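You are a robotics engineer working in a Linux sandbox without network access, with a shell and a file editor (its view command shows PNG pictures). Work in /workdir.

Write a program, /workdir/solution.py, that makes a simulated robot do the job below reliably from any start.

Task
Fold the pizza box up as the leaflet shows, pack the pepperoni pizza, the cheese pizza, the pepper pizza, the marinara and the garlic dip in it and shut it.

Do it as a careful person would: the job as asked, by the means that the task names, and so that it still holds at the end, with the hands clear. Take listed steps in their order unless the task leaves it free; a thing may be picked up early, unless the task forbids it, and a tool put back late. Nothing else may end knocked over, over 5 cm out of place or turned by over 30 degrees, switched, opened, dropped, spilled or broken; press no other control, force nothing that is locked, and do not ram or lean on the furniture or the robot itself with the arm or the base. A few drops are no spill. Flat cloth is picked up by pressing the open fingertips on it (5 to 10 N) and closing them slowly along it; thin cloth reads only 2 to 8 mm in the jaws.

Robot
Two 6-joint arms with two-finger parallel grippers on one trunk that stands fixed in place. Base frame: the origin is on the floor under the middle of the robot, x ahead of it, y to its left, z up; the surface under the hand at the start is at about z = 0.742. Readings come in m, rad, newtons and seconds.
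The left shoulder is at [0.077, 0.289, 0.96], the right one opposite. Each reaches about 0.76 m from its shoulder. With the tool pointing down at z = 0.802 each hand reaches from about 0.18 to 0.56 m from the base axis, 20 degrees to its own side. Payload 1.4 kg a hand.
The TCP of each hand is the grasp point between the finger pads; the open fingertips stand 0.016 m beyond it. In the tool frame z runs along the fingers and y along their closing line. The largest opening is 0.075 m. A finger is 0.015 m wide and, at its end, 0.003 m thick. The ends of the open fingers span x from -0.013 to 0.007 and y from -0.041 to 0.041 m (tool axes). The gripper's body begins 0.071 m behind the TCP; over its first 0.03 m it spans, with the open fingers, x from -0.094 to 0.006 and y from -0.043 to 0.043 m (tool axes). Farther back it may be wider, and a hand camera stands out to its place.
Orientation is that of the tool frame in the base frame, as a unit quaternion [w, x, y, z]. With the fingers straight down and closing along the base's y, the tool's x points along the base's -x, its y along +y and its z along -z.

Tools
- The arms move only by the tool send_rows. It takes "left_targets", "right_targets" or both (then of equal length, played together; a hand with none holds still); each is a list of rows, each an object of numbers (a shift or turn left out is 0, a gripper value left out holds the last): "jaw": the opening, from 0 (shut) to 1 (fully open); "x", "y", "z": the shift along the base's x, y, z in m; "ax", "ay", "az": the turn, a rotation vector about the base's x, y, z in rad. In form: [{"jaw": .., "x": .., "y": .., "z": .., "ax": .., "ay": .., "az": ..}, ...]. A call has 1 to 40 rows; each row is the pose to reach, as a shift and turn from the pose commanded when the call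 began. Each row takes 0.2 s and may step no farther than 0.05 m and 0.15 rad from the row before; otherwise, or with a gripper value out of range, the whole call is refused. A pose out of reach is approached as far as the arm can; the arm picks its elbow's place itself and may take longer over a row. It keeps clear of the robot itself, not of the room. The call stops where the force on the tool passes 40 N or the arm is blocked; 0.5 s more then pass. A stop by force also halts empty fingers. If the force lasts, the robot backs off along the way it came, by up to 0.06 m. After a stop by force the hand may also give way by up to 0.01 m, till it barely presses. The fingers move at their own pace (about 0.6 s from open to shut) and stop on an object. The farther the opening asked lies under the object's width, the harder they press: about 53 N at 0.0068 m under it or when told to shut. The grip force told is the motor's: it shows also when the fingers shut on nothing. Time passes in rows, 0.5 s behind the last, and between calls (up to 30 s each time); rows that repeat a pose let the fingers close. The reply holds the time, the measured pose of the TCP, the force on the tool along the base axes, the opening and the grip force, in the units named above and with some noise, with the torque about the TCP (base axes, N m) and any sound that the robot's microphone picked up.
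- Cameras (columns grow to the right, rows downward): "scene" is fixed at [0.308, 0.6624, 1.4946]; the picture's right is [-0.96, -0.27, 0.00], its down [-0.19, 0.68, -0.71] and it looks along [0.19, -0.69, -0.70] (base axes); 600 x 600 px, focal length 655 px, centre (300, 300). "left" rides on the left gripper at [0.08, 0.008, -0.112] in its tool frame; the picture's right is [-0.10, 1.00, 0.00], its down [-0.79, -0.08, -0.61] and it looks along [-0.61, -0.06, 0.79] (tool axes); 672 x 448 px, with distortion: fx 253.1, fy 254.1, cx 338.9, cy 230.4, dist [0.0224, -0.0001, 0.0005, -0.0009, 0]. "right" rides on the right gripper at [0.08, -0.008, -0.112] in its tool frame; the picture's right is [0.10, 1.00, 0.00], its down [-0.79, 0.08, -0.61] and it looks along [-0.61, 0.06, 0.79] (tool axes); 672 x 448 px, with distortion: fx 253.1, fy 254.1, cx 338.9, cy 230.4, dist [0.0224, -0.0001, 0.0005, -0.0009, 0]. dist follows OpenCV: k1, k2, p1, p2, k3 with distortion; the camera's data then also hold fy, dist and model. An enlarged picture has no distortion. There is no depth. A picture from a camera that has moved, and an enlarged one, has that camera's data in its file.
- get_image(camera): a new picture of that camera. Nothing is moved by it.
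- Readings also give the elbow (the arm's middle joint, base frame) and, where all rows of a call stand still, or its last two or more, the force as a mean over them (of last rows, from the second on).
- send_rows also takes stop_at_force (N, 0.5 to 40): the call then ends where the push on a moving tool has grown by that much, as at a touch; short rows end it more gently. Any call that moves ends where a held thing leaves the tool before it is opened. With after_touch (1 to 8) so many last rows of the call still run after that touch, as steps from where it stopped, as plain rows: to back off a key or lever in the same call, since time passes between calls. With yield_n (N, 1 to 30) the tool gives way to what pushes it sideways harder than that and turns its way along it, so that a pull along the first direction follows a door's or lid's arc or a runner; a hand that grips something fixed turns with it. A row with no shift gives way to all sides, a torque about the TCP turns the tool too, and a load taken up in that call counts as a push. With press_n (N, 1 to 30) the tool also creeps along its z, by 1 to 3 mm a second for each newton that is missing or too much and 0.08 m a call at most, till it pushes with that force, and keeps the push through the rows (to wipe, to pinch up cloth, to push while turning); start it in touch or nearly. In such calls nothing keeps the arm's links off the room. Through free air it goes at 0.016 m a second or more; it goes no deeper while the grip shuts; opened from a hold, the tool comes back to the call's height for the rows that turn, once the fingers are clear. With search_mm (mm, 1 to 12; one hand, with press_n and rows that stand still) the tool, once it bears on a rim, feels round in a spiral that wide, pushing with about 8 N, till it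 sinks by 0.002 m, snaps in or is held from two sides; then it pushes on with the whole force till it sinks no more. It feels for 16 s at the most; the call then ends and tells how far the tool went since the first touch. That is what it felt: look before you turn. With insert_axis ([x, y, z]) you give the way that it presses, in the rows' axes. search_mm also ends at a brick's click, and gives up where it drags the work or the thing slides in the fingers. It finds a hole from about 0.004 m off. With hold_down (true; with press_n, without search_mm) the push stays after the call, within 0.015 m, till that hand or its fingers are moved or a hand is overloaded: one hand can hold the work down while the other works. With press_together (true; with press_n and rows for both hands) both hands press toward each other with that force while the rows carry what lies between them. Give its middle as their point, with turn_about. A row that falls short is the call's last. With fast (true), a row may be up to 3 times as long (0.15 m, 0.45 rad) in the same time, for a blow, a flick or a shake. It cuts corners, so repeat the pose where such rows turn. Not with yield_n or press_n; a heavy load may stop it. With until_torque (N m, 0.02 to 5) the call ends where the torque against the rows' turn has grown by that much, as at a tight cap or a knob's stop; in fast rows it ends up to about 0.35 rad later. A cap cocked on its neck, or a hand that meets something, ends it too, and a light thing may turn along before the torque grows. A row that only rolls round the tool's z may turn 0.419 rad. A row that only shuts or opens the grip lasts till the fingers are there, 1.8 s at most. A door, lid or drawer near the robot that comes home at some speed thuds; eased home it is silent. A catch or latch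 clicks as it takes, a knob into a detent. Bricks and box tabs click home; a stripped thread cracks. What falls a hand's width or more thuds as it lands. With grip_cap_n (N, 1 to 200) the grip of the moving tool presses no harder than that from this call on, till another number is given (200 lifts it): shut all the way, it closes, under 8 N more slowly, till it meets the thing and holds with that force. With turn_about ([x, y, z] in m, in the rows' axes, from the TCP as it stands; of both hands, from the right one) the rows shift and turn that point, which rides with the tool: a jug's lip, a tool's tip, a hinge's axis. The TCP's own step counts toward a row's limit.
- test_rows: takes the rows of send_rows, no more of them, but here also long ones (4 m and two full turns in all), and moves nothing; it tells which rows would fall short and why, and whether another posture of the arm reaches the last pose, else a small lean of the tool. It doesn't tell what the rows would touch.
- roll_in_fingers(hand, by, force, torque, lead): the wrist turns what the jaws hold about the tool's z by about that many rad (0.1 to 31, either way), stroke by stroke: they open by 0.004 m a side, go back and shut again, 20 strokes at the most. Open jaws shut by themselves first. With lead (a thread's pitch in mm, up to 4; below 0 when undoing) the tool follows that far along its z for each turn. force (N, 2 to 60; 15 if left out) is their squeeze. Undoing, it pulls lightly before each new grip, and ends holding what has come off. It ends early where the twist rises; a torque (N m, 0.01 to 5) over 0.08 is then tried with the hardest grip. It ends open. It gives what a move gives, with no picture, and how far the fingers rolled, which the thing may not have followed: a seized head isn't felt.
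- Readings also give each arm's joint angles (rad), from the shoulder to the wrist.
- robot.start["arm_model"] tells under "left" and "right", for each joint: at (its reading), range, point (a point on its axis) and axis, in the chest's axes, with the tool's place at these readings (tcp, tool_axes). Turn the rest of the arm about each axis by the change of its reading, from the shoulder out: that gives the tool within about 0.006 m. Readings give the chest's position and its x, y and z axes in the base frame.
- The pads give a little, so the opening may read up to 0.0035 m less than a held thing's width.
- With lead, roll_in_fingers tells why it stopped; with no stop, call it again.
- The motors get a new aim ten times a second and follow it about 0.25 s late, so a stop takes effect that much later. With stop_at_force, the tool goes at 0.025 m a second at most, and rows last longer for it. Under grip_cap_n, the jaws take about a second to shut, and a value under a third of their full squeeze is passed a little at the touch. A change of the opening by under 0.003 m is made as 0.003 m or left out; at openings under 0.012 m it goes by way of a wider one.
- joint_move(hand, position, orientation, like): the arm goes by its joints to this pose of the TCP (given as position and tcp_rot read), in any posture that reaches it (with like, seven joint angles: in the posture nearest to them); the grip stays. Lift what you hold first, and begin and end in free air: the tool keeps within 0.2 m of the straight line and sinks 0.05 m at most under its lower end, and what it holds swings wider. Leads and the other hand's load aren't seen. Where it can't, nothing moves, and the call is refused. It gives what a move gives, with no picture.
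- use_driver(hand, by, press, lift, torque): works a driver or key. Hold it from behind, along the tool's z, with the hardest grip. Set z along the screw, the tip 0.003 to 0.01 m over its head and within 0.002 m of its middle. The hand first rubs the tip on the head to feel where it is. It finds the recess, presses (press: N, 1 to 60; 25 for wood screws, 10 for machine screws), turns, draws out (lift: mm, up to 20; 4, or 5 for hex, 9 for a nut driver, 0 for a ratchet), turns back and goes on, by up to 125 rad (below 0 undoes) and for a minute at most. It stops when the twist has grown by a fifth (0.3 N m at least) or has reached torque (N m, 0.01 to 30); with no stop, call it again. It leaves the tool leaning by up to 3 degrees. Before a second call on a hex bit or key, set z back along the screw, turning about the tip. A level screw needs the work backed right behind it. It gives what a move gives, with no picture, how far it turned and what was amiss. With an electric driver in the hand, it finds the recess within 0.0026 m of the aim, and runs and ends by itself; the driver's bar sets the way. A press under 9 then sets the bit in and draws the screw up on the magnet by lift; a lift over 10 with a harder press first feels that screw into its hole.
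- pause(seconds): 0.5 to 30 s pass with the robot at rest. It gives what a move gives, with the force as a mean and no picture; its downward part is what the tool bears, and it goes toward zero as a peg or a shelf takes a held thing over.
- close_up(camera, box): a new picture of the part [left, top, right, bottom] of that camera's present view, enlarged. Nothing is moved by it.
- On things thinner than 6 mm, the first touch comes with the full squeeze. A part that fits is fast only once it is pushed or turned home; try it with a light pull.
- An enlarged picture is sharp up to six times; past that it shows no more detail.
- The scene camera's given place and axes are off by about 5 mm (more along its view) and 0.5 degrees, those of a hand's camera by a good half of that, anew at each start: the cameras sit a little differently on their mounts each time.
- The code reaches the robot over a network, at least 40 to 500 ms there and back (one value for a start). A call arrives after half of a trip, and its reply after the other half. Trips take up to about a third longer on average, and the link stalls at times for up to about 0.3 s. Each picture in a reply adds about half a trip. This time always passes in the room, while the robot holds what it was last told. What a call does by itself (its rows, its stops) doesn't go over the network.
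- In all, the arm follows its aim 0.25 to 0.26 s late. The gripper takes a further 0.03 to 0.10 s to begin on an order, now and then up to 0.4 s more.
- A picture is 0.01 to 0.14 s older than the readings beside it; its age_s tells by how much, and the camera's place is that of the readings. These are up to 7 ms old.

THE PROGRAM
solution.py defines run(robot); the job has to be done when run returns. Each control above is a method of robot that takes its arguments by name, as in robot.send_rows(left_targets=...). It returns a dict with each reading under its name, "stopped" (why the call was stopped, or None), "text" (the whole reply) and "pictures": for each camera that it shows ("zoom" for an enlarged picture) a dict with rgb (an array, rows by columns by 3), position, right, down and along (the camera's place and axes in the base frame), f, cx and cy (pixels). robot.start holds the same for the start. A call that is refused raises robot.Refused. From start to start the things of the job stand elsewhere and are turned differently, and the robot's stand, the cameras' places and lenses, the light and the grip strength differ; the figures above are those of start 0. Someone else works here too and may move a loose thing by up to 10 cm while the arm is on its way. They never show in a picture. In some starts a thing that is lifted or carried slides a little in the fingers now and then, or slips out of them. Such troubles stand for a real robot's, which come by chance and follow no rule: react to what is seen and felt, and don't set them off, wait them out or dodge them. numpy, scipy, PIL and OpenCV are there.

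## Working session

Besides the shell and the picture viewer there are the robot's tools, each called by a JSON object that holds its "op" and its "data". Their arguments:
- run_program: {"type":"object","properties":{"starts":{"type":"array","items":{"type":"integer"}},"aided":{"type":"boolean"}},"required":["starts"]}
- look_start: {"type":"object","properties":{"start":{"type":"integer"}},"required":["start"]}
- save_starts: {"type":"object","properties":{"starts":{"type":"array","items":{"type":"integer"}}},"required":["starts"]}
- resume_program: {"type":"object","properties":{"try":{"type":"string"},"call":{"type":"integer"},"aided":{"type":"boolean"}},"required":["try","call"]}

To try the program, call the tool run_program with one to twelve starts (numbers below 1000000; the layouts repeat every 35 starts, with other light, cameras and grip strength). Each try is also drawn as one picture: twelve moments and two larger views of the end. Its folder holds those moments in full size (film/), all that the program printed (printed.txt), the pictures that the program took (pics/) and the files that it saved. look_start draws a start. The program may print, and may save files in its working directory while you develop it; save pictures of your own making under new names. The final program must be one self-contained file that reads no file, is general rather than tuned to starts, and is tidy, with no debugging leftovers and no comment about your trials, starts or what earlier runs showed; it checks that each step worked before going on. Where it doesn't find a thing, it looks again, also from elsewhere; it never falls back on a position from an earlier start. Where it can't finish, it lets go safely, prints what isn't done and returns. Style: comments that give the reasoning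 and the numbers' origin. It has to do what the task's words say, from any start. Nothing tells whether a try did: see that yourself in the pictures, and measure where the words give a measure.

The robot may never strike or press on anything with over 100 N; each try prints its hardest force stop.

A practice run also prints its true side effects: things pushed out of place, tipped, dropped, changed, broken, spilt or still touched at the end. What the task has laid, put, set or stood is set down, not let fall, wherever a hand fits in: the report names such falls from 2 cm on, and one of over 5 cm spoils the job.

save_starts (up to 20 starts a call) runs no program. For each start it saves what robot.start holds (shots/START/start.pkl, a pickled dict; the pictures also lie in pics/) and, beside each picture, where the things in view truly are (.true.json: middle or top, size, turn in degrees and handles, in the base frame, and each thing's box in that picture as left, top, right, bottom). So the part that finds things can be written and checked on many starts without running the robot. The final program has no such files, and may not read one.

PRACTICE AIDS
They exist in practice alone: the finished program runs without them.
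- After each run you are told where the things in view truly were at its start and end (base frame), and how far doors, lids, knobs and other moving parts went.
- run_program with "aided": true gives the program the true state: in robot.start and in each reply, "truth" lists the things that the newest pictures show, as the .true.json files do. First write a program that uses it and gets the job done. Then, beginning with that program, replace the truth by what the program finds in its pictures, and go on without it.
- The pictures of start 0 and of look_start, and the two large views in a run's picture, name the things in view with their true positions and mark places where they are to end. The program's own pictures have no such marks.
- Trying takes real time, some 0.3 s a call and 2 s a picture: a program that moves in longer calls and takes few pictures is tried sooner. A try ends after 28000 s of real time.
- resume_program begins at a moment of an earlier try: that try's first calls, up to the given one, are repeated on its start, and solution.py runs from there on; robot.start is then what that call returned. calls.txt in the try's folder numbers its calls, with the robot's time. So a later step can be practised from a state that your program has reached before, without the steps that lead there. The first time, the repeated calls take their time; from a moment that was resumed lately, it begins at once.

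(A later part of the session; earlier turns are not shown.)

{"op": "run_program", "data": {"starts": [210,200,217,150,151,156,159,161,164,167,169,174]}}

```text
start 210: the program ran to its end; ended at 2832 s after 838 calls; force stops 0; side effects: none; picture: runs/106_start210/film.png
truly, at the start (base frame, m): pizza box middle [0.313, -0.191, 0.737], turned -96.0 degrees; pepperoni pizza middle [0.594, 0.025, 0.753], turned -93.0 degrees; pizza box inside top [0.315, -0.191, 0.738], turned -96.0 degrees; cheese pizza middle [0.521, 0.03, 0.753], turned -91.0 degrees; pepper pizza middle [0.447, 0.034, 0.753], turned -94.0 degrees; marinara middle [0.377, 0.079, 0.754], turned -94.0 degrees; garlic dip middle [0.372, -0.001, 0.754], turned -94.0 degrees; pizza box left side middle [0.325, -0.075, 0.737], turned to 0.0 degrees (shut 90.0, open 0.0); pizza box front wall middle [0.213, -0.18, 0.737], turned to -0.0 degrees (shut 90.0, open 0.0); pizza box left front ear middle [0.223, -0.065, 0.737], turned to -0.0 degrees (shut 90.0, open 0.0); wooden serving board middle [0.48, 0.032, 0.739], turned -94.0 degrees; pizza box wall top middle [0.185, -0.177, 0.737], turned to -0.0 degrees (shut 90.0, open 0.0); pizza box back wall middle [0.414, -0.201, 0.737], turned to -0.0 degrees (shut 90.0, open 0.0); pizza box left back ear middle [0.425, -0.085, 0.737], turned to 0.0 degrees (shut 90.0, open 0.0); pizza box inner wall middle [0.158, -0.175, 0.737], turned to -0.0 degrees (shut 90.0, open 0.0); orange t-shirt middle [0.44, 0.286, 0.762], its own corners (two of the hem, then the upper outer ends) [[0.457, 0.229, 0.741], [0.414, 0.259, 0.737], [0.474, 0.292, 0.737], [0.295, 0.299, 0.743]], the middle of its top edge [0.406, 0.329, 0.737],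 20% lying open
truly, at the end (base frame, m): pizza box middle [0.348, -0.191, 0.737], turned -68.0 degrees; pepperoni pizza middle [0.357, -0.137, 0.748], turned 22.0 degrees; pizza box inside top [0.349, -0.19, 0.738], turned -68.0 degrees; cheese pizza middle [0.379, -0.186, 0.748], turned 21.0 degrees; pepper pizza middle [0.397, -0.237, 0.748], turned -159.0 degrees; marinara middle [0.326, -0.244, 0.749], turned -23.0 degrees; garlic dip middle [0.298, -0.164, 0.749], turned -23.0 degrees; folded orange t-shirt middle [0.339, -0.475, 0.767], turned -94.0 degrees; pizza box right side middle [0.381, -0.276, 0.762], turned to 89.6 degrees (shut 90.0, open 0.0); folded orange t-shirt middle [0.336, -0.483, 0.746], turned -97.0 degrees; pizza box right lid wing middle [0.384, -0.27, 0.764], turned to 90.1 degrees (shut 90.0, open 0.0); orange t-shirt middle [0.44, 0.286, 0.762], its own corners (two of the hem, then the upper outer ends) [[0.457, 0.229, 0.741], [0.414, 0.259, 0.737], [0.474, 0.292, 0.737], [0.295, 0.299, 0.743]], the middle of its top edge [0.406, 0.329, 0.737], 20% lying open; pizza box wall top middle [0.279, -0.218, 0.786], turned to 88.0 degrees (shut 90.0, open 0.0); pizza box front wall middle [0.276, -0.219, 0.762], turned to 89.4 degrees (shut 90.0, open 0.0); pizza box inner wall middle [0.283, -0.217, 0.762], turned to 91.2 degrees (shut 90.0, open 0.0); pizza box lid flap middle [0.287, -0.215, 0.76], turned to 84.9 degrees (shut 90.0, open 0.0)
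truly, parts that move: pizza box left side turns from 90 (shut) to 0 (open) degrees: 0 at the start, 0 to 153.7 on the way, 89.6 at the end; pizza box front wall turns from 90 (shut) to 0 (open) degrees: -0 at the start, -8.3 to 90.7 on the way, 89.4 at the end; pizza box left front ear turns from 90 (shut) to 0 (open) degrees: -0 at the start, -50 to 137.2 on the way, 89.6 at the end; pizza box wall top turns from 90 (shut) to 0 (open) degrees: -0 at the start, -0.4 to 90 on the way, 88 at the end; pizza box back wall turns from 90 (shut) to 0 (open) degrees: -0 at the start, -1.3 to 90.5 on the way, 87.6 at the end; pizza box left back ear turns from 90 (shut) to 0 (open) degrees: 0 at the start, -50.5 to 146.4 on the way, 89.4 at the end; pizza box inner wall turns from 90 (shut) to 0 (open) degrees: -0 at the start, -0 to 154.9 on the way, 91.2 at the end; pizza box right side turns from 90 (shut) to 0 (open) degrees: 0 at the start, 0 to 148.4 on the way, 89.6 at the end

start 200: the program ran to its end; ended at 2604 s after 805 calls; force stops 0; side effects: none; picture: runs/106_start200/film.png
truly, at the start (base frame, m): pizza box middle [0.305, -0.141, 0.733], turned -87.0 degrees; pepperoni pizza middle [0.556, 0.114, 0.748], turned -84.0 degrees; pizza box inside top [0.307, -0.141, 0.734], turned -87.0 degrees; cheese pizza middle [0.482, 0.107, 0.748], turned -82.0 degrees; pepper pizza middle [0.408, 0.1, 0.748], turned -85.0 degrees; marinara middle [0.333, 0.133, 0.75], turned -84.0 degrees; garlic dip middle [0.341, 0.053, 0.75], turned -84.0 degrees; pizza box left side middle [0.298, -0.025, 0.733], turned to 0.0 degrees (shut 90.0, open 0.0); pizza box back wall middle [0.406, -0.135, 0.733], turned to -0.0 degrees (shut 90.0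, open 0.0); pizza box left back ear middle [0.399, -0.02, 0.733], turned to 0.0 degrees (shut 90.0, open 0.0); wooden serving board middle [0.441, 0.103, 0.735], turned -84.0 degrees; orange t-shirt middle [0.321, 0.337, 0.758], its own corners (two of the hem, then the upper outer ends) [[0.349, 0.285, 0.737], [0.3, 0.306, 0.733], [0.353, 0.35, 0.732], [0.176, 0.322, 0.738]], the middle of its top edge [0.279, 0.373, 0.733], 20% lying open; pizza box front wall middle [0.204, -0.147, 0.733], turned to -0.0 degrees (shut 90.0, open 0.0); pizza box left front ear middle [0.196, -0.032, 0.733], turned to -0.0 degrees (shut 90.0, open 0.0); pizza box right side middle [0.312, -0.257, 0.733], turned to 0.0 degrees (shut 90.0, open 0.0); pizza box lid middle [0.502, -0.13, 0.733], turned to 0.0 degrees (shut 90.0, open 0.0)
truly, at the end (base frame, m): pizza box middle [0.353, -0.141, 0.733], turned -67.0 degrees; pepperoni pizza middle [0.36, -0.084, 0.743], turned 24.0 degrees; pizza box inside top [0.355, -0.14, 0.734], turned -67.0 degrees; cheese pizza middle [0.383, -0.135, 0.743], turned 24.0 degrees; pepper pizza middle [0.402, -0.182, 0.743], turned -157.0 degrees; marinara middle [0.335, -0.19, 0.745], turned -13.0 degrees; garlic dip middle [0.304, -0.118, 0.745], turned 26.0 degrees; orange t-shirt middle [0.321, 0.337, 0.758], its own corners (two of the hem, then the upper outer ends) [[0.349, 0.285, 0.737], [0.3, 0.306, 0.733], [0.353, 0.35, 0.732], [0.176, 0.322, 0.738]], the middle of its top edge [0.279, 0.373, 0.733], 20% lying open; folded orange t-shirt middle [0.369, -0.43, 0.762], turned -83.0 degrees; folded orange t-shirt middle [0.367, -0.438, 0.741], turned -86.0 degrees; pizza box right side middle [0.39, -0.224, 0.757], turned to 90.1 degrees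 (shut 90.0, open 0.0); pizza box right lid wing middle [0.391, -0.218, 0.762], turned to 93.4 degrees (shut 90.0, open 0.0); pizza box wall top middle [0.286, -0.17, 0.782], turned to 87.2 degrees (shut 90.0, open 0.0); crayons middle [0.518, 0.347, 0.741], turned -78.0 degrees; pizza box front wall middle [0.283, -0.171, 0.757], turned to 89.4 degrees (shut 90.0, open 0.0); pizza box lid flap middle [0.294, -0.166, 0.76], turned to 86.5 degrees (shut 90.0, open 0.0)
truly, parts that move: pizza box left side turns from 90 (shut) to 0 (open) degrees: 0 at the start, 0 to 153 on the way, 89.3 at the end; pizza box back wall turns from 90 (shut) to 0 (open) degrees: -0 at the start, -5.1 to 90.5 on the way, 87.5 at the end; pizza box left back ear turns from 90 (shut) to 0 (open) degrees: 0 at the start, -47.9 to 152 on the way, 89.4 at the end; pizza box front wall turns from 90 (shut) to 0 (open) degrees: -0 at the start, -0.7 to 90.7 on the way, 89.4 at the end; pizza box left front ear turns from 90 (shut) to 0 (open) degrees: -0 at the start, -47.4 to 137.5 on the way, 89.6 at the end; pizza box right side turns from 90 (shut) to 0 (open) degrees: 0 at the start, 0 to 150.5 on the way, 90.1 at the end; pizza box lid turns from 90 (shut) to 0 (open) degrees: 0 at the start, -0.5 to 93.2 on the way, 93.2 at the end; pizza box right back ear turns from 90 (shut) to 0 (open) degrees: 0 at the start, -38 to 153.7 on the way, 89.4 at the end

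start 217: the program ran to its end; ended at 2984 s after 838 calls; force stops 0; side effects: none; picture: runs/106_start217/film.png
truly, at the start (base frame, m): pizza box middle [0.356, -0.136, 0.749], turned -105.0 degrees; pepperoni pizza middle [0.659, 0.075, 0.765], turned -93.0 degrees; pizza box inside top [0.358, -0.137, 0.75], turned -105.0 degrees; cheese pizza middle [0.586, 0.081, 0.765], turned -91.0 degrees; pepper pizza middle [0.512, 0.086, 0.765], turned -94.0 degrees; marinara middle [0.443, 0.131, 0.766], turned -94.0 degrees; garlic dip middle [0.437, 0.051, 0.766], turned -94.0 degrees; pizza box wall top middle [0.232, -0.102, 0.749], turned to -0.0 degrees (shut 90.0, open 0.0); pizza box front wall middle [0.259, -0.109, 0.749], turned to -0.0 degrees (shut 90.0, open 0.0); pizza box inner wall middle [0.206, -0.095, 0.749], turned to -0.0 degrees (shut 90.0, open 0.0); pizza box left front ear middle [0.289, 0.003, 0.749], turned to -0.0 degrees (shut 90.0, open 0.0); pizza box right front ear middle [0.227, -0.221, 0.749], turned to -0.0 degrees (shut 90.0, open 0.0); pizza box left side middle [0.387, -0.024, 0.749], turned to 0.0 degrees (shut 90.0, open 0.0); pizza box right side middle [0.325, -0.248, 0.749], turned to 0.0 degrees (shut 90.0, open 0.0); pizza box back wall middle [0.454, -0.163, 0.749], turned to -0.0 degrees (shut 90.0, open 0.0); orange t-shirt middle [0.473, 0.335, 0.774], its own corners (two of the hem, then the upper outer ends) [[0.491, 0.278, 0.753], [0.447, 0.308, 0.749], [0.507, 0.341, 0.749], [0.327, 0.346, 0.755]], the middle of its top edge [0.438, 0.378, 0.749], 20% lying open
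truly, at the end (base frame, m): pizza box middle [0.343, -0.143, 0.749], turned -69.0 degrees; pizza box inside top [0.344, -0.143, 0.75], turned -69.0 degrees; folded orange t-shirt middle [0.379, -0.428, 0.779], turned -94.0 degrees; folded orange t-shirt middle [0.376, -0.435, 0.758], turned -96.0 degrees; pizza box right side middle [0.376, -0.229, 0.774], turned to 89.4 degrees (shut 90.0, open 0.0); orange t-shirt middle [0.473, 0.335, 0.774], its own corners (two of the hem, then the upper outer ends) [[0.491, 0.278, 0.753], [0.447, 0.308, 0.749], [0.507, 0.341, 0.749], [0.327, 0.346, 0.755]], the middle of its top edge [0.438, 0.378, 0.749], 20% lying open; pizza box right lid wing middle [0.378, -0.223, 0.778], turned to 90.7 degrees (shut 90.0, open 0.0); pizza box wall top middle [0.274, -0.17, 0.798], turned to 87.2 degrees (shut 90.0, open 0.0); pizza box front wall middle [0.271, -0.171, 0.774], turned to 89.4 degrees (shut 90.0, open 0.0); pizza box lid flap middle [0.282, -0.167, 0.775], turned to 86.2 degrees (shut 90.0, open 0.0); pizza box inner wall middle [0.278, -0.169, 0.774], turned to 92.0 degrees (shut 90.0, open 0.0); pizza box lid middle [0.349, -0.141, 0.797], turned to 93.5 degrees (shut 90.0, open 0.0); pizza box back wall middle [0.415, -0.115, 0.774], turned to 87.5 degrees (shut 90.0, open 0.0); prize tray middle [0.598, -0.439, 0.762], turned -95.0 degrees; pizza box left lid wing middle [0.315, -0.061, 0.778], turned to 89.6 degrees (shut 90.0, open 0.0); pizza box left side middle [0.31, -0.058, 0.774], turned to 89.4 degrees (shut 90.0, open 0.0)
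truly, parts that move: pizza box wall top turns from 90 (shut) to 0 (open) degrees: -0 at the start, -0.4 to 89.5 on the way, 87.2 at the end; pizza box front wall turns from 90 (shut) to 0 (open) degrees: -0 at the start, -3.4 to 90.7 on the way, 89.4 at the end; pizza box inner wall turns from 90 (shut) to 0 (open) degrees: -0 at the start, -0 to 154.9 on the way, 92 at the end; pizza box left front ear turns from 90 (shut) to 0 (open) degrees: -0 at the start, -49.9 to 140.7 on the way, 89.6 at the end; pizza box right front ear turns from 90 (shut) to 0 (open) degrees: -0 at the start, -38.6 to 139.9 on the way, 89.6 at the end; pizza box left side turns from 90 (shut) to 0 (open) degrees: 0 at the start, 0 to 153.7 on the way, 89.4 at the end; pizza box right side turns from 90 (shut) to 0 (open) degrees: 0 at the start, 0 to 150.6 on the way, 89.4 at the end; pizza box back wall turns from 90 (shut) to 0 (open) degrees: -0 at the start, -1.4 to 90.5 on the way, 87.5 at the end

start 150: the program ran to its end; ended at 2692 s after 806 calls; force stops 0; side effects: none; picture: runs/106_start150/film.png
truly, at the start (base frame, m): pizza box middle [0.381, -0.158, 0.736], turned -94.0 degrees; pepperoni pizza middle [0.582, 0.08, 0.752], turned -96.0 degrees; pizza box inside top [0.383, -0.158, 0.737], turned -94.0 degrees; cheese pizza middle [0.509, 0.088, 0.752], turned -94.0 degrees; pepper pizza middle [0.435, 0.096, 0.752], turned -97.0 degrees; marinara middle [0.368, 0.144, 0.753], turned -96.0 degrees; garlic dip middle [0.359, 0.065, 0.753], turned -96.0 degrees; orange t-shirt middle [0.399, 0.347, 0.761], its own corners (two of the hem, then the upper outer ends) [[0.416, 0.289, 0.74], [0.373, 0.32, 0.736], [0.434, 0.352, 0.735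], [0.254, 0.362, 0.742]], the middle of its top edge [0.366, 0.391, 0.736], 20% lying open; pizza box front wall middle [0.28, -0.152, 0.736], turned to -0.0 degrees (shut 90.0, open 0.0); wooden serving board middle [0.468, 0.093, 0.738], turned -96.0 degrees; pizza box wall top middle [0.252, -0.15, 0.736], turned to -0.0 degrees (shut 90.0, open 0.0); pizza box left front ear middle [0.286, -0.036, 0.736], turned to -0.0 degrees (shut 90.0, open 0.0); pizza box left side middle [0.388, -0.042, 0.736], turned to 0.0 degrees (shut 90.0, open 0.0); pizza box inner wall middle [0.225, -0.148, 0.736], turned to 0.0 degrees (shut 90.0, open 0.0); pizza box right front ear middle [0.271, -0.268, 0.736], turned to -0.0 degrees (shut 90.0, open 0.0); pizza box right side middle [0.374, -0.274, 0.736], turned to 0.0 degrees (shut 90.0, open 0.0)
truly, at the end (base frame, m): pizza box inside top [0.355, -0.155, 0.737], turned -68.0 degrees; folded orange t-shirt middle [0.286, -0.413, 0.765], turned -95.0 degrees; orange t-shirt middle [0.399, 0.347, 0.761], its own corners (two of the hem, then the upper outer ends) [[0.416, 0.289, 0.74], [0.373, 0.32, 0.736], [0.434, 0.352, 0.735], [0.254, 0.362, 0.742]], the middle of its top edge [0.366, 0.391, 0.736], 20% lying open; folded orange t-shirt middle [0.283, -0.421, 0.745], turned -98.0 degrees; pizza box right side middle [0.388, -0.241, 0.761], turned to 90.3 degrees (shut 90.0, open 0.0); pizza box right lid wing middle [0.39, -0.234, 0.763], turned to 93.3 degrees (shut 90.0, open 0.0); pizza box wall top middle [0.285, -0.184, 0.785], turned to 86.7 degrees (shut 90.0, open 0.0); prize tray middle [0.504, -0.43, 0.749], turned -96.0 degrees; pizza box front wall middle [0.282, -0.185, 0.761], turned to 89.4 degrees (shut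 90.0, open 0.0); pizza box inner wall middle [0.289, -0.182, 0.761], turned to 92.5 degrees (shut 90.0, open 0.0); pizza box lid flap middle [0.293, -0.181, 0.758], turned to 84.7 degrees (shut 90.0, open 0.0); pizza box lid middle [0.36, -0.153, 0.782], turned to 95.0 degrees (shut 90.0, open 0.0); pizza box back wall middle [0.425, -0.127, 0.761], turned to 87.6 degrees (shut 90.0, open 0.0); crayons middle [0.594, 0.315, 0.744], turned -90.0 degrees; pizza box left lid wing middle [0.325, -0.074, 0.763], turned to 91.5 degrees (shut 90.0, open 0.0); pizza box left side middle [0.319, -0.071, 0.761], turned to 89.7 degrees (shut 90.0, open 0.0)
truly, parts that move: pizza box front wall turns from 90 (shut) to 0 (open) degrees: -0 at the start, -4.4 to 90.7 on the way, 89.4 at the end; pizza box wall top turns from 90 (shut) to 0 (open) degrees: -0 at the start, -0.4 to 88.7 on the way, 86.7 at the end; pizza box left front ear turns from 90 (shut) to 0 (open) degrees: -0 at the start, -54 to 137 on the way, 89.6 at the end; pizza box left side turns from 90 (shut) to 0 (open) degrees: 0 at the start, 0 to 154.8 on the way, 89.7 at the end; pizza box inner wall turns from 90 (shut) to 0 (open) degrees: 0 at the start, 0 to 154.9 on the way, 92.5 at the end; pizza box right front ear turns from 90 (shut) to 0 (open) degrees: -0 at the start, -39.7 to 139.9 on the way, 89.6 at the end; pizza box right side turns from 90 (shut) to 0 (open) degrees: 0 at the start, 0 to 150.9 on the way, 90.3 at the end; pizza box right back ear turns from 90 (shut) to 0 (open) degrees: 0 at the start, -40.2 to 154.6 on the way, 89.5 at the end

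start 151: the program ran to its end; ended at 2649 s after 791 calls; force stops 0; side effects: none; picture: runs/106_start151/film.png
truly, at the start (base frame, m): pizza box middle [0.408, -0.094, 0.749], turned -96.0 degrees; pepperoni pizza middle [0.57, 0.16, 0.765], turned -91.0 degrees; pizza box inside top [0.409, -0.095, 0.75], turned -96.0 degrees; cheese pizza middle [0.496, 0.162, 0.765], turned -89.0 degrees; pepper pizza middle [0.422, 0.164, 0.765], turned -92.0 degrees; marinara middle [0.351, 0.206, 0.766], turned -92.0 degrees; garlic dip middle [0.349, 0.126, 0.766], turned -92.0 degrees; pizza box wall top middle [0.279, -0.08, 0.749], turned to -0.0 degrees (shut 90.0, open 0.0); pizza box inner wall middle [0.252, -0.077, 0.749], turned to 0.0 degrees (shut 90.0, open 0.0); pizza box front wall middle [0.307, -0.083, 0.749], turned to -0.0 degrees (shut 90.0, open 0.0); pizza box left front ear middle [0.319, 0.032, 0.749], turned to -0.0 degrees (shut 90.0, open 0.0); pizza box right front ear middle [0.293, -0.198, 0.749], turned to -0.0 degrees (shut 90.0, open 0.0); pizza box left side middle [0.421, 0.021, 0.749], turned to 0.0 degrees (shut 90.0, open 0.0); pizza box right side middle [0.395, -0.21, 0.749], turned to 0.0 degrees (shut 90.0, open 0.0); wooden serving board middle [0.455, 0.163, 0.751], turned -92.0 degrees; pizza box back wall middle [0.508, -0.106, 0.749], turned to -0.0 degrees (shut 90.0, open 0.0)
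truly, at the end (base frame, m): pizza box middle [0.346, -0.087, 0.749], turned -80.0 degrees; marinara middle [0.316, -0.134, 0.761], turned 9.0 degrees; folded orange t-shirt middle [0.325, -0.362, 0.778], turned -95.0 degrees; folded orange t-shirt middle [0.327, -0.368, 0.758], turned -95.0 degrees; orange t-shirt middle [0.371, 0.416, 0.774], its own corners (two of the hem, then the upper outer ends) [[0.393, 0.361, 0.753], [0.347, 0.387, 0.749], [0.404, 0.425, 0.748], [0.225, 0.417, 0.755]], the middle of its top edge [0.333, 0.456, 0.749], 20% lying open; pizza box right side middle [0.363, -0.177, 0.774], turned to 89.3 degrees (shut 90.0, open 0.0); pizza box right lid wing middle [0.366, -0.171, 0.779], turned to 93.0 degrees (shut 90.0, open 0.0); pizza box right front ear middle [0.285, -0.162, 0.774], turned to 89.6 degrees (shut 90.0, open 0.0); prize tray middle [0.552, -0.346, 0.762], turned -91.0 degrees; crayons middle [0.568, 0.404, 0.757], turned -85.0 degrees; wooden serving board middle [0.455, 0.163, 0.751], turned -92.0 degrees; pizza box wall top middle [0.274, -0.1, 0.798], turned to 85.1 degrees (shut 90.0, open 0.0); yo-yo middle [0.576, 0.299, 0.763], turned -91.0 degrees; pizza box lid flap middle [0.282, -0.099, 0.777], turned to 86.7 degrees (shut 90.0, open 0.0); pizza box inner wall middle [0.277, -0.099, 0.774], turned to 94.1 degrees (shut 90.0, open 0.0); pizza box front wall middle [0.27, -0.101, 0.774], turned to 89.4 degrees (shut 90.0, open 0.0)
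truly, parts that move: pizza box wall top turns from 90 (shut) to 0 (open) degrees: -0 at the start, -0.3 to 87.6 on the way, 85.1 at the end; pizza box inner wall turns from 90 (shut) to 0 (open) degrees: 0 at the start, 0 to 154.8 on the way, 94.1 at the end; pizza box front wall turns from 90 (shut) to 0 (open) degrees: -0 at the start, -3.7 to 90.7 on the way, 89.4 at the end; pizza box left front ear turns from 90 (shut) to 0 (open) degrees: -0 at the start, -48.2 to 140 on the way, 89.6 at the end; pizza box right front ear turns from 90 (shut) to 0 (open) degrees: -0 at the start, -27.8 to 139.9 on the way, 89.6 at the end; pizza box left side turns from 90 (shut) to 0 (open) degrees: 0 at the start, 0 to 153.2 on the way, 89.3 at the end; pizza box right side turns from 90 (shut) to 0 (open) degrees: 0 at the start, 0 to 147.9 on the way, 89.3 at the end; pizza box back wall turns from 90 (shut) to 0 (open) degrees: -0 at the start, -1.5 to 90.5 on the way, 87.5 at the end
Trouble when trying to fold the left side up: a path is out of the right arm's reach

start 156: the program ran to its end; ended at 3002 s after 839 calls; force stops 0; side effects: none; picture: runs/106_start156/film.png
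truly, at the start (base frame, m): pizza box middle [0.374, -0.155, 0.751], turned -93.0 degrees; pepperoni pizza middle [0.667, 0.076, 0.767], turned -89.0 degrees; pizza box inside top [0.376, -0.155, 0.753], turned -93.0 degrees; cheese pizza middle [0.593, 0.076, 0.767], turned -87.0 degrees; pepper pizza middle [0.519, 0.076, 0.767], turned -90.0 degrees; marinara middle [0.447, 0.116, 0.768], turned -90.0 degrees; garlic dip middle [0.447, 0.036, 0.768], turned -90.0 degrees; pizza box front wall middle [0.273, -0.15, 0.751], turned to -0.0 degrees (shut 90.0, open 0.0); pizza box wall top middle [0.245, -0.149, 0.751], turned to -0.0 degrees (shut 90.0, open 0.0); pizza box left front ear middle [0.278, -0.034, 0.751], turned to -0.0 degrees (shut 90.0, open 0.0); pizza box inner wall middle [0.218, -0.148, 0.751], turned to -0.0 degrees (shut 90.0, open 0.0); pizza box left side middle [0.38, -0.039, 0.751], turned to 0.0 degrees (shut 90.0, open 0.0); orange t-shirt middle [0.454, 0.32, 0.776], its own corners (two of the hem, then the upper outer ends) [[0.477, 0.265, 0.755], [0.43, 0.291, 0.751], [0.487, 0.33, 0.751], [0.308, 0.319, 0.757]], the middle of its top edge [0.416, 0.36, 0.751], 20% lying open; pizza box right front ear middle [0.266, -0.266, 0.751], turned to -0.0 degrees (shut 90.0, open 0.0); pizza box right side middle [0.369, -0.271, 0.751], turned to 0.0 degrees (shut 90.0, open 0.0); pizza box back wall middle [0.475, -0.16, 0.751], turned to -0.0 degrees (shut 90.0, open 0.0)
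truly, at the end (base frame, m): pizza box middle [0.341, -0.15, 0.751], turned -77.0 degrees; pepperoni pizza middle [0.359, -0.098, 0.762], turned 13.0 degrees; pizza box inside top [0.343, -0.149, 0.753], turned -77.0 degrees; cheese pizza middle [0.372, -0.148, 0.762], turned 13.0 degrees; pepper pizza middle [0.382, -0.197, 0.762], turned 13.0 degrees; marinara middle [0.314, -0.198, 0.763], turned 13.0 degrees; garlic dip middle [0.297, -0.119, 0.763], turned 12.0 degrees; folded orange t-shirt middle [0.43, -0.448, 0.781], turned -89.0 degrees; orange t-shirt middle [0.454, 0.32, 0.776], its own corners (two of the hem, then the upper outer ends) [[0.477, 0.265, 0.755], [0.43, 0.291, 0.751], [0.487, 0.33, 0.751], [0.308, 0.319, 0.757]], the middle of its top edge [0.416, 0.36, 0.751], 20% lying open; pizza box right side middle [0.362, -0.239, 0.776], turned to 89.5 degrees (shut 90.0, open 0.0); folded orange t-shirt middle [0.428, -0.456, 0.76], turned -91.0 degrees; pizza box right lid wing middle [0.365, -0.233, 0.78], turned to 91.8 degrees (shut 90.0, open 0.0); pizza box right front ear middle [0.284, -0.227, 0.776], turned to 89.6 degrees (shut 90.0, open 0.0); pizza box wall top middle [0.27, -0.166, 0.8], turned to 87.6 degrees (shut 90.0, open 0.0); pizza box right back ear middle [0.427, -0.195, 0.776], turned to 89.5 degrees (shut 90.0, open 0.0); pizza box lid flap middle [0.278, -0.164, 0.777], turned to 85.9 degrees (shut 90.0, open 0.0)
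truly, parts that move: pizza box front wall turns from 90 (shut) to 0 (open) degrees: -0 at the start, -3.9 to 90.7 on the way, 89.4 at the end; pizza box wall top turns from 90 (shut) to 0 (open) degrees: -0 at the start, -0.3 to 89.7 on the way, 87.6 at the end; pizza box left front ear turns from 90 (shut) to 0 (open) degrees: -0 at the start, -49.2 to 137.5 on the way, 89.6 at the end; pizza box inner wall turns from 90 (shut) to 0 (open) degrees: -0 at the start, -0 to 154.9 on the way, 91.5 at the end; pizza box left side turns from 90 (shut) to 0 (open) degrees: 0 at the start, 0 to 153.4 on the way, 90.1 at the end; pizza box right front ear turns from 90 (shut) to 0 (open) degrees: -0 at the start, -41.2 to 140 on the way, 89.6 at the end; pizza box right side turns from 90 (shut) to 0 (open) degrees: 0 at the start, 0 to 151.3 on the way, 89.5 at the end; pizza box back wall turns from 90 (shut) to 0 (open) degrees: -0 at the start, -1.3 to 90.5 on the way, 87.5 at the end

start 159: the program ran to its end; ended at 3198 s after 893 calls; force stops 2, the hardest at 40 N; side effects: none; picture: runs/106_start159/film.png
truly, at the start (base frame, m): pizza box middle [0.456, -0.032, 0.738], turned -84.0 degrees; pepperoni pizza middle [0.563, 0.23, 0.754], turned -88.0 degrees; pizza box inside top [0.457, -0.032, 0.739], turned -84.0 degrees; cheese pizza middle [0.489, 0.229, 0.754], turned -86.0 degrees; pepper pizza middle [0.415, 0.227, 0.754], turned -89.0 degrees; marinara middle [0.342, 0.266, 0.755], turned -89.0 degrees; garlic dip middle [0.344, 0.186, 0.755], turned -89.0 degrees; pizza box inner wall middle [0.3, -0.048, 0.738], turned to 0.0 degrees (shut 90.0, open 0.0); pizza box wall top middle [0.327, -0.045, 0.738], turned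 to -0.0 degrees (shut 90.0, open 0.0); pizza box front wall middle [0.355, -0.043, 0.738], turned to -0.0 degrees (shut 90.0, open 0.0); pizza box left front ear middle [0.342, 0.073, 0.738], turned to -0.0 degrees (shut 90.0, open 0.0); pizza box right front ear middle [0.366, -0.158, 0.738], turned to -0.0 degrees (shut 90.0, open 0.0); pizza box left side middle [0.444, 0.083, 0.738], turned to 0.0 degrees (shut 90.0, open 0.0); pizza box right side middle [0.468, -0.148, 0.738], turned to 0.0 degrees (shut 90.0, open 0.0); wooden serving board middle [0.448, 0.228, 0.74], turned -89.0 degrees; folded orange t-shirt middle [0.378, -0.294, 0.767], turned -87.0 degrees
truly, at the end (base frame, m): pizza box middle [0.36, -0.041, 0.738], turned -86.0 degrees; folded orange t-shirt middle [0.371, -0.303, 0.767], turned -88.0 degrees; folded orange t-shirt middle [0.373, -0.306, 0.747], turned -90.0 degrees; orange t-shirt middle [0.384, 0.475, 0.763], its own corners (two of the hem, then the upper outer ends) [[0.408, 0.42, 0.742], [0.361, 0.445, 0.738], [0.417, 0.485, 0.737], [0.238, 0.469, 0.744]], the middle of its top edge [0.345, 0.513, 0.738], 20% lying open; wooden serving board middle [0.448, 0.228, 0.74], turned -89.0 degrees; pizza box right side middle [0.367, -0.132, 0.763], turned to 89.3 degrees (shut 90.0, open 0.0); pizza box right lid wing middle [0.371, -0.126, 0.768], turned to 94.3 degrees (shut 90.0, open 0.0); yo-yo middle [0.594, 0.366, 0.752], turned -88.0 degrees; pizza box right front ear middle [0.292, -0.109, 0.763], turned to 89.6 degrees (shut 90.0, open 0.0); crayons middle [0.581, 0.471, 0.746], turned -82.0 degrees; prize tray middle [0.597, -0.279, 0.751], turned -88.0 degrees; pizza box wall top middle [0.287, -0.046, 0.788], turned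 to 80.5 degrees (shut 90.0, open 0.0); pizza box lid middle [0.367, -0.04, 0.786], turned to 93.0 degrees (shut 90.0, open 0.0); pizza box left side middle [0.353, 0.051, 0.763], turned to 89.3 degrees (shut 90.0, open 0.0); pizza box left lid wing middle [0.358, 0.047, 0.768], turned to 87.8 degrees (shut 90.0, open 0.0); pizza box lid flap middle [0.295, -0.046, 0.766], turned to 86.7 degrees (shut 90.0, open 0.0)
truly, parts that move: pizza box inner wall turns from 90 (shut) to 0 (open) degrees: 0 at the start, 0 to 154.9 on the way, 98.6 at the end; pizza box wall top turns from 90 (shut) to 0 (open) degrees: -0 at the start, -0 to 82.6 on the way, 80.5 at the end; pizza box front wall turns from 90 (shut) to 0 (open) degrees: -0 at the start, -0.1 to 90.7 on the way, 89.5 at the end; pizza box left front ear turns from 90 (shut) to 0 (open) degrees: -0 at the start, -36.1 to 136.8 on the way, 89.6 at the end; pizza box right front ear turns from 90 (shut) to 0 (open) degrees: -0 at the start, -18.4 to 140.6 on the way, 89.6 at the end; pizza box left side turns from 90 (shut) to 0 (open) degrees: 0 at the start, 0 to 150.1 on the way, 89.3 at the end; pizza box right side turns from 90 (shut) to 0 (open) degrees: 0 at the start, 0 to 144.3 on the way, 89.3 at the end; pizza box back wall turns from 90 (shut) to 0 (open) degrees: -0 at the start, -3 to 90.5 on the way, 87.5 at the end
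Trouble when trying to roll the front wall over and lock it: stopped in row 7 (left hand): the force on the tool passed its limit at 40 N (the readings are from after the stop); the commanded pose is now the measured one
Trouble when trying to fold the lid's front flap: stopped in row 3 (right hand): the force on the tool passed its limit at 40 N (the readings are from after the stop); the commanded pose is now the measured one
Trouble when trying to raise the back wall and the lid: no arm can get there

start 161: the program ran to its end; ended at 2821 s after 800 calls; force stops 0; side effects: none; picture: runs/106_start161/film.png
truly, at the start (base frame, m): pizza box middle [0.304, -0.117, 0.742], turned -92.0 degrees; pepperoni pizza middle [0.542, 0.136, 0.758], turned -86.0 degrees; pizza box inside top [0.306, -0.117, 0.744], turned -92.0 degrees; cheese pizza middle [0.468, 0.132, 0.758], turned -84.0 degrees; pepper pizza middle [0.394, 0.128, 0.758], turned -87.0 degrees; marinara middle [0.32, 0.165, 0.759], turned -87.0 degrees; garlic dip middle [0.324, 0.085, 0.759], turned -87.0 degrees; pizza box left side middle [0.309, -0.001, 0.742], turned to 0.0 degrees (shut 90.0, open 0.0); pizza box front wall middle [0.203, -0.113, 0.742], turned to -0.0 degrees (shut 90.0, open 0.0); pizza box left front ear middle [0.207, 0.003, 0.742], turned to -0.0 degrees (shut 90.0, open 0.0); orange t-shirt middle [0.318, 0.369, 0.767], its own corners (two of the hem, then the upper outer ends) [[0.343, 0.315, 0.746], [0.296, 0.339, 0.742], [0.351, 0.38, 0.742], [0.172, 0.361, 0.748]], the middle of its top edge [0.278, 0.407, 0.742], 20% lying open; pizza box wall top middle [0.175, -0.112, 0.742], turned to -0.0 degrees (shut 90.0, open 0.0); pizza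 box inner wall middle [0.148, -0.111, 0.742], turned to 0.0 degrees (shut 90.0, open 0.0); pizza box back wall middle [0.406, -0.121, 0.742], turned to -0.0 degrees (shut 90.0, open 0.0); pizza box left back ear middle [0.41, -0.005, 0.742], turned to 0.0 degrees (shut 90.0, open 0.0); pizza box right side middle [0.3, -0.233, 0.742], turned to 0.0 degrees (shut 90.0, open 0.0)
truly, at the end (base frame, m): pizza box middle [0.348, -0.116, 0.742], turned -77.0 degrees; folded orange t-shirt middle [0.329, -0.399, 0.772], turned -86.0 degrees; orange t-shirt middle [0.318, 0.369, 0.767], its own corners (two of the hem, then the upper outer ends) [[0.343, 0.315, 0.746], [0.296, 0.339, 0.742], [0.351, 0.38, 0.742], [0.172, 0.361, 0.748]], the middle of its top edge [0.278, 0.407, 0.742], 20% lying open; folded orange t-shirt middle [0.327, -0.407, 0.751], turned -89.0 degrees; pizza box right side middle [0.369, -0.205, 0.767], turned to 89.2 degrees (shut 90.0, open 0.0); pizza box right lid wing middle [0.371, -0.199, 0.772], turned to 93.4 degrees (shut 90.0, open 0.0); pizza box right front ear middle [0.29, -0.194, 0.767], turned to 89.6 degrees (shut 90.0, open 0.0); crayons middle [0.515, 0.37, 0.751], turned -81.0 degrees; prize tray middle [0.547, -0.38, 0.756], turned -87.0 degrees; pizza box wall top middle [0.276, -0.133, 0.791], turned to 84.9 degrees (shut 90.0, open 0.0); yo-yo middle [0.53, 0.265, 0.757], turned -87.0 degrees; pizza box lid flap middle [0.284, -0.131, 0.771], turned to 87.0 degrees (shut 90.0, open 0.0); pizza box inner wall middle [0.28, -0.132, 0.768], turned to 94.2 degrees (shut 90.0, open 0.0); pizza box front wall middle [0.273, -0.133, 0.767], turned to 89.4 degrees (shut 90.0, open 0.0); pizza box lid middle [0.355, -0.114, 0.791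], turned to 92.6 degrees (shut 90.0, open 0.0); wooden serving board middle [0.427, 0.13, 0.745], turned -87.0 degrees
truly, parts that move: pizza box left side turns from 90 (shut) to 0 (open) degrees: 0 at the start, 0 to 153.5 on the way, 89.2 at the end; pizza box front wall turns from 90 (shut) to 0 (open) degrees: -0 at the start, -3.8 to 90.7 on the way, 89.4 at the end; pizza box left front ear turns from 90 (shut) to 0 (open) degrees: -0 at the start, -49.3 to 137 on the way, 89.6 at the end; pizza box wall top turns from 90 (shut) to 0 (open) degrees: -0 at the start, -0.4 to 87 on the way, 84.9 at the end; pizza box inner wall turns from 90 (shut) to 0 (open) degrees: 0 at the start, 0 to 155 on the way, 94.2 at the end; pizza box back wall turns from 90 (shut) to 0 (open) degrees: -0 at the start, -1.3 to 90.5 on the way, 87.4 at the end; pizza box left back ear turns from 90 (shut) to 0 (open) degrees: 0 at the start, -49.8 to 152 on the way, 89.5 at the end; pizza box right side turns from 90 (shut) to 0 (open) degrees: 0 at the start, 0 to 148.1 on the way, 89.2 at the end

start 164: the program ran to its end; ended at 2565 s after 788 calls; force stops 0; side effects: none; picture: runs/106_start164/film.png
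truly, at the start (base frame, m): pizza box middle [0.358, -0.065, 0.744], turned -92.0 degrees; pepperoni pizza middle [0.554, 0.156, 0.76], turned -93.0 degrees; pizza box inside top [0.359, -0.065, 0.745], turned -92.0 degrees; cheese pizza middle [0.48, 0.16, 0.76], turned -91.0 degrees; pepper pizza middle [0.407, 0.165, 0.76], turned -94.0 degrees; marinara middle [0.337, 0.209, 0.761], turned -94.0 degrees; garlic dip middle [0.332, 0.13, 0.761], turned -94.0 degrees; wooden serving board middle [0.439, 0.163, 0.746], turned -94.0 degrees; pizza box front wall middle [0.256, -0.062, 0.744], turned to -0.0 degrees (shut 90.0, open 0.0); pizza box left side middle [0.361, 0.051, 0.744], turned to 0.0 degrees (shut 90.0, open 0.0); pizza box wall top middle [0.228, -0.061, 0.744], turned to -0.0 degrees (shut 90.0, open 0.0); pizza box inner wall middle [0.201, -0.06, 0.744], turned to 0.0 degrees (shut 90.0, open 0.0); pizza box left front ear middle [0.259, 0.054, 0.744], turned to -0.0 degrees (shut 90.0, open 0.0); pizza box right front ear middle [0.252, -0.178, 0.744], turned to -0.0 degrees (shut 90.0, open 0.0); pizza box left back ear middle [0.462, 0.048, 0.744], turned to 0.0 degrees (shut 90.0, open 0.0); orange t-shirt middle [0.37, 0.419, 0.769], its own corners (two of the hem, then the upper outer ends) [[0.389, 0.362, 0.748], [0.344, 0.391, 0.744], [0.404, 0.426, 0.743], [0.224, 0.428, 0.749]], the middle of its top edge [0.334, 0.461, 0.744], 20% lying open
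truly, at the end (base frame, m): pizza box middle [0.34, -0.06, 0.744], turned -78.0 degrees; pepperoni pizza middle [0.358, -0.006, 0.755], turned 13.0 degrees; pizza box inside top [0.342, -0.06, 0.745], turned -78.0 degrees; cheese pizza middle [0.368, -0.06, 0.755], turned 12.0 degrees; pepper pizza middle [0.38, -0.109, 0.755], turned 13.0 degrees; marinara middle [0.312, -0.107, 0.756], turned 6.0 degrees; garlic dip middle [0.294, -0.027, 0.756], turned 6.0 degrees; folded orange t-shirt middle [0.291, -0.345, 0.773], turned -93.0 degrees; orange t-shirt middle [0.37, 0.419, 0.769], its own corners (two of the hem, then the upper outer ends) [[0.389, 0.362, 0.748], [0.344, 0.391, 0.744], [0.404, 0.426, 0.743], [0.224, 0.428, 0.749]], the middle of its top edge [0.334, 0.461, 0.744], 20% lying open; folded orange t-shirt middle [0.288, -0.353, 0.753], turned -95.0 degrees; prize tray middle [0.51, -0.352, 0.757], turned -94.0 degrees; pizza box right side middle [0.36, -0.15, 0.768], turned to 89.3 degrees (shut 90.0, open 0.0); pizza box right lid wing middle [0.362, -0.143, 0.774], turned to 93.3 degrees (shut 90.0, open 0.0); pizza box right front ear middle [0.282, -0.137, 0.769], turned to 89.6 degrees (shut 90.0, open 0.0); crayons middle [0.566, 0.396, 0.752], turned -88.0 degrees; wooden serving board middle [0.44, 0.17, 0.746], turned -95.0 degrees
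truly, parts that move: pizza box front wall turns from 90 (shut) to 0 (open) degrees: -0 at the start, -3.6 to 90.7 on the way, 89.4 at the end; pizza box left side turns from 90 (shut) to 0 (open) degrees: 0 at the start, 0 to 153.2 on the way, 89.3 at the end; pizza box wall top turns from 90 (shut) to 0 (open) degrees: -0 at the start, -0.4 to 87.6 on the way, 85.6 at the end; pizza box inner wall turns from 90 (shut) to 0 (open) degrees: 0 at the start, 0 to 154.9 on the way, 93.5 at the end; pizza box left front ear turns from 90 (shut) to 0 (open) degrees: -0 at the start, -48.3 to 137.3 on the way, 89.6 at the end; pizza box right front ear turns from 90 (shut) to 0 (open) degrees: -0 at the start, -22.7 to 140.2 on the way, 89.6 at the end; pizza box left back ear turns from 90 (shut) to 0 (open) degrees: 0 at the start, -48.7 to 144.1 on the way, 89.4 at the end; pizza box right side turns from 90 (shut) to 0 (open) degrees: 0 at the start, 0 to 146.3 on the way, 89.3 at the end
Trouble when trying to fold the left side up: a path is out of the right arm's reach

start 167: the program ran to its end; ended at 2786 s after 783 calls; force stops 0; side effects: none; picture: runs/106_start167/film.png
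truly, at the start (base frame, m): pizza box middle [0.383, -0.12, 0.735], turned -91.0 degrees; pepperoni pizza middle [0.625, 0.117, 0.751], turned -91.0 degrees; pizza box inside top [0.385, -0.12, 0.736], turned -91.0 degrees; cheese pizza middle [0.551, 0.119, 0.751], turned -89.0 degrees; pepper pizza middle [0.477, 0.121, 0.751], turned -92.0 degrees; marinara middle [0.406, 0.163, 0.752], turned -92.0 degrees; garlic dip middle [0.404, 0.083, 0.752], turned -92.0 degrees; pizza box front wall middle [0.282, -0.118, 0.735], turned to -0.0 degrees (shut 90.0, open 0.0); pizza box wall top middle [0.254, -0.117, 0.735], turned to -0.0 degrees (shut 90.0, open 0.0); pizza box inner wall middle [0.227, -0.117, 0.735], turned to 0.0 degrees (shut 90.0, open 0.0); pizza box left front ear middle [0.283, -0.002, 0.735], turned to -0.0 degrees (shut 90.0, open 0.0); pizza box right front ear middle [0.279, -0.234, 0.735], turned to -0.0 degrees (shut 90.0, open 0.0); pizza box left side middle [0.386, -0.004, 0.735], turned to 0.0 degrees (shut 90.0, open 0.0); pizza box right side middle [0.381, -0.236, 0.735], turned to 0.0 degrees (shut 90.0, open 0.0); wooden serving board middle [0.51, 0.12, 0.737], turned -92.0 degrees; pizza box back wall middle [0.485, -0.122, 0.735], turned to -0.0 degrees (shut 90.0, open 0.0)
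truly, at the end (base frame, m): pizza box middle [0.347, -0.114, 0.735], turned -78.0 degrees; marinara middle [0.319, -0.161, 0.747], turned 10.0 degrees; folded orange t-shirt middle [0.371, -0.393, 0.764], turned -92.0 degrees; folded orange t-shirt middle [0.368, -0.401, 0.744], turned -94.0 degrees; orange t-shirt middle [0.439, 0.372, 0.76], its own corners (two of the hem, then the upper outer ends) [[0.459, 0.316, 0.739], [0.414, 0.344, 0.735], [0.473, 0.38, 0.734], [0.294, 0.379, 0.74]], the middle of its top edge [0.403, 0.414, 0.735], 20% lying open; pizza box right side middle [0.366, -0.204, 0.759], turned to 89.2 degrees (shut 90.0, open 0.0); pizza box right lid wing middle [0.369, -0.197, 0.765], turned to 94.0 degrees (shut 90.0, open 0.0); pizza box right front ear middle [0.288, -0.19, 0.76], turned to 89.6 degrees (shut 90.0, open 0.0); pizza box wall top middle [0.275, -0.129, 0.784], turned to 87.2 degrees (shut 90.0, open 0.0); pizza box lid flap middle [0.283, -0.127, 0.763], turned to 87.0 degrees (shut 90.0, open 0.0); pizza box lid middle [0.354, -0.112, 0.784], turned to 92.7 degrees (shut 90.0, open 0.0); pizza box inner wall middle [0.279, -0.128, 0.76], turned to 92.0 degrees (shut 90.0, open 0.0); pizza box front wall middle [0.272, -0.13, 0.759], turned to 89.4 degrees (shut 90.0, open 0.0); prize tray middle [0.59, -0.397, 0.748], turned -93.0 degrees; pizza box back wall middle [0.423, -0.098, 0.759], turned to 87.4 degrees (shut 90.0, open 0.0); crayons middle [0.636, 0.352, 0.743], turned -87.0 degrees
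truly, parts that move: pizza box front wall turns from 90 (shut) to 0 (open) degrees: -0 at the start, -0.1 to 90.7 on the way, 89.4 at the end; pizza box wall top turns from 90 (shut) to 0 (open) degrees: -0 at the start, -0.3 to 89.2 on the way, 87.2 at the end; pizza box inner wall turns from 90 (shut) to 0 (open) degrees: 0 at the start, 0 to 154.9 on the way, 92 at the end; pizza box left front ear turns from 90 (shut) to 0 (open) degrees: -0 at the start, -54.5 to 137.2 on the way, 89.6 at the end; pizza box right front ear turns from 90 (shut) to 0 (open) degrees: -0 at the start, -20.7 to 140.1 on the way, 89.6 at the end; pizza box left side turns from 90 (shut) to 0 (open) degrees: 0 at the start, 0 to 155 on the way, 89.2 at the end; pizza box right side turns from 90 (shut) to 0 (open) degrees: 0 at the start, 0 to 145.1 on the way, 89.2 at the end; pizza box back wall turns from 90 (shut) to 0 (open) degrees: -0 at the start, -1.2 to 90.5 on the way, 87.4 at the end

start 169: the program ran to its end; ended at 2898 s after 793 calls; force stops 0; side effects: none; picture: runs/106_start169/film.png
truly, at the start (base frame, m): pizza box middle [0.323, -0.166, 0.739], turned -89.0 degrees; pepperoni pizza middle [0.542, 0.111, 0.755], turned -89.0 degrees; pizza box inside top [0.324, -0.166, 0.741], turned -89.0 degrees; cheese pizza middle [0.468, 0.111, 0.755], turned -87.0 degrees; pepper pizza middle [0.394, 0.111, 0.755], turned -90.0 degrees; marinara middle [0.321, 0.15, 0.756], turned -90.0 degrees; garlic dip middle [0.322, 0.07, 0.756], turned -90.0 degrees; orange t-shirt middle [0.342, 0.362, 0.764], its own corners (two of the hem, then the upper outer ends) [[0.364, 0.307, 0.744], [0.318, 0.333, 0.74], [0.376, 0.371, 0.739], [0.196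, 0.363, 0.745]], the middle of its top edge [0.305, 0.402, 0.74], 20% lying open; pizza box front wall middle [0.221, -0.168, 0.739], turned to -0.0 degrees (shut 90.0, open 0.0); wooden serving board middle [0.427, 0.111, 0.742], turned -90.0 degrees; pizza box left side middle [0.321, -0.05, 0.739], turned to 0.0 degrees (shut 90.0, open 0.0); pizza box wall top middle [0.194, -0.169, 0.739], turned to -0.0 degrees (shut 90.0, open 0.0); pizza box back wall middle [0.424, -0.165, 0.739], turned to -0.0 degrees (shut 90.0, open 0.0); pizza box left front ear middle [0.218, -0.052, 0.739], turned to -0.0 degrees (shut 90.0, open 0.0); pizza box inner wall middle [0.166, -0.169, 0.739], turned to 0.0 degrees (shut 90.0, open 0.0); pizza box right side middle [0.325, -0.283, 0.739], turned to 0.0 degrees (shut 90.0, open 0.0)
truly, at the end (base frame, m): pizza box middle [0.36, -0.158, 0.739], turned -77.0 degrees; orange t-shirt middle [0.342, 0.362, 0.764], its own corners (two of the hem, then the upper outer ends) [[0.364, 0.307, 0.744], [0.318, 0.333, 0.74], [0.376, 0.371, 0.739], [0.196, 0.363, 0.745]], the middle of its top edge [0.305, 0.402, 0.74], 20% lying open; folded orange t-shirt middle [0.302, -0.42, 0.769], turned -93.0 degrees; folded orange t-shirt middle [0.3, -0.432, 0.748], turned -96.0 degrees; pizza box right side middle [0.38, -0.248, 0.764], turned to 89.6 degrees (shut 90.0, open 0.0); pizza box right lid wing middle [0.383, -0.242, 0.768], turned to 91.1 degrees (shut 90.0, open 0.0); pizza box wall top middle [0.288, -0.175, 0.788], turned to 90.7 degrees (shut 90.0, open 0.0); prize tray middle [0.524, -0.4, 0.753], turned -91.0 degrees; pizza box lid flap middle [0.296, -0.173, 0.766], turned to 86.1 degrees (shut 90.0, open 0.0); pizza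 box inner wall middle [0.292, -0.174, 0.764], turned to 88.4 degrees (shut 90.0, open 0.0); pizza box front wall middle [0.285, -0.175, 0.764], turned to 89.4 degrees (shut 90.0, open 0.0); pizza box lid middle [0.366, -0.157, 0.787], turned to 93.5 degrees (shut 90.0, open 0.0); crayons middle [0.539, 0.35, 0.748], turned -85.0 degrees; yo-yo middle [0.548, 0.245, 0.754], turned -91.0 degrees; pizza box back wall middle [0.435, -0.141, 0.764], turned to 87.5 degrees (shut 90.0, open 0.0); wooden serving board middle [0.427, 0.111, 0.742], turned -90.0 degrees
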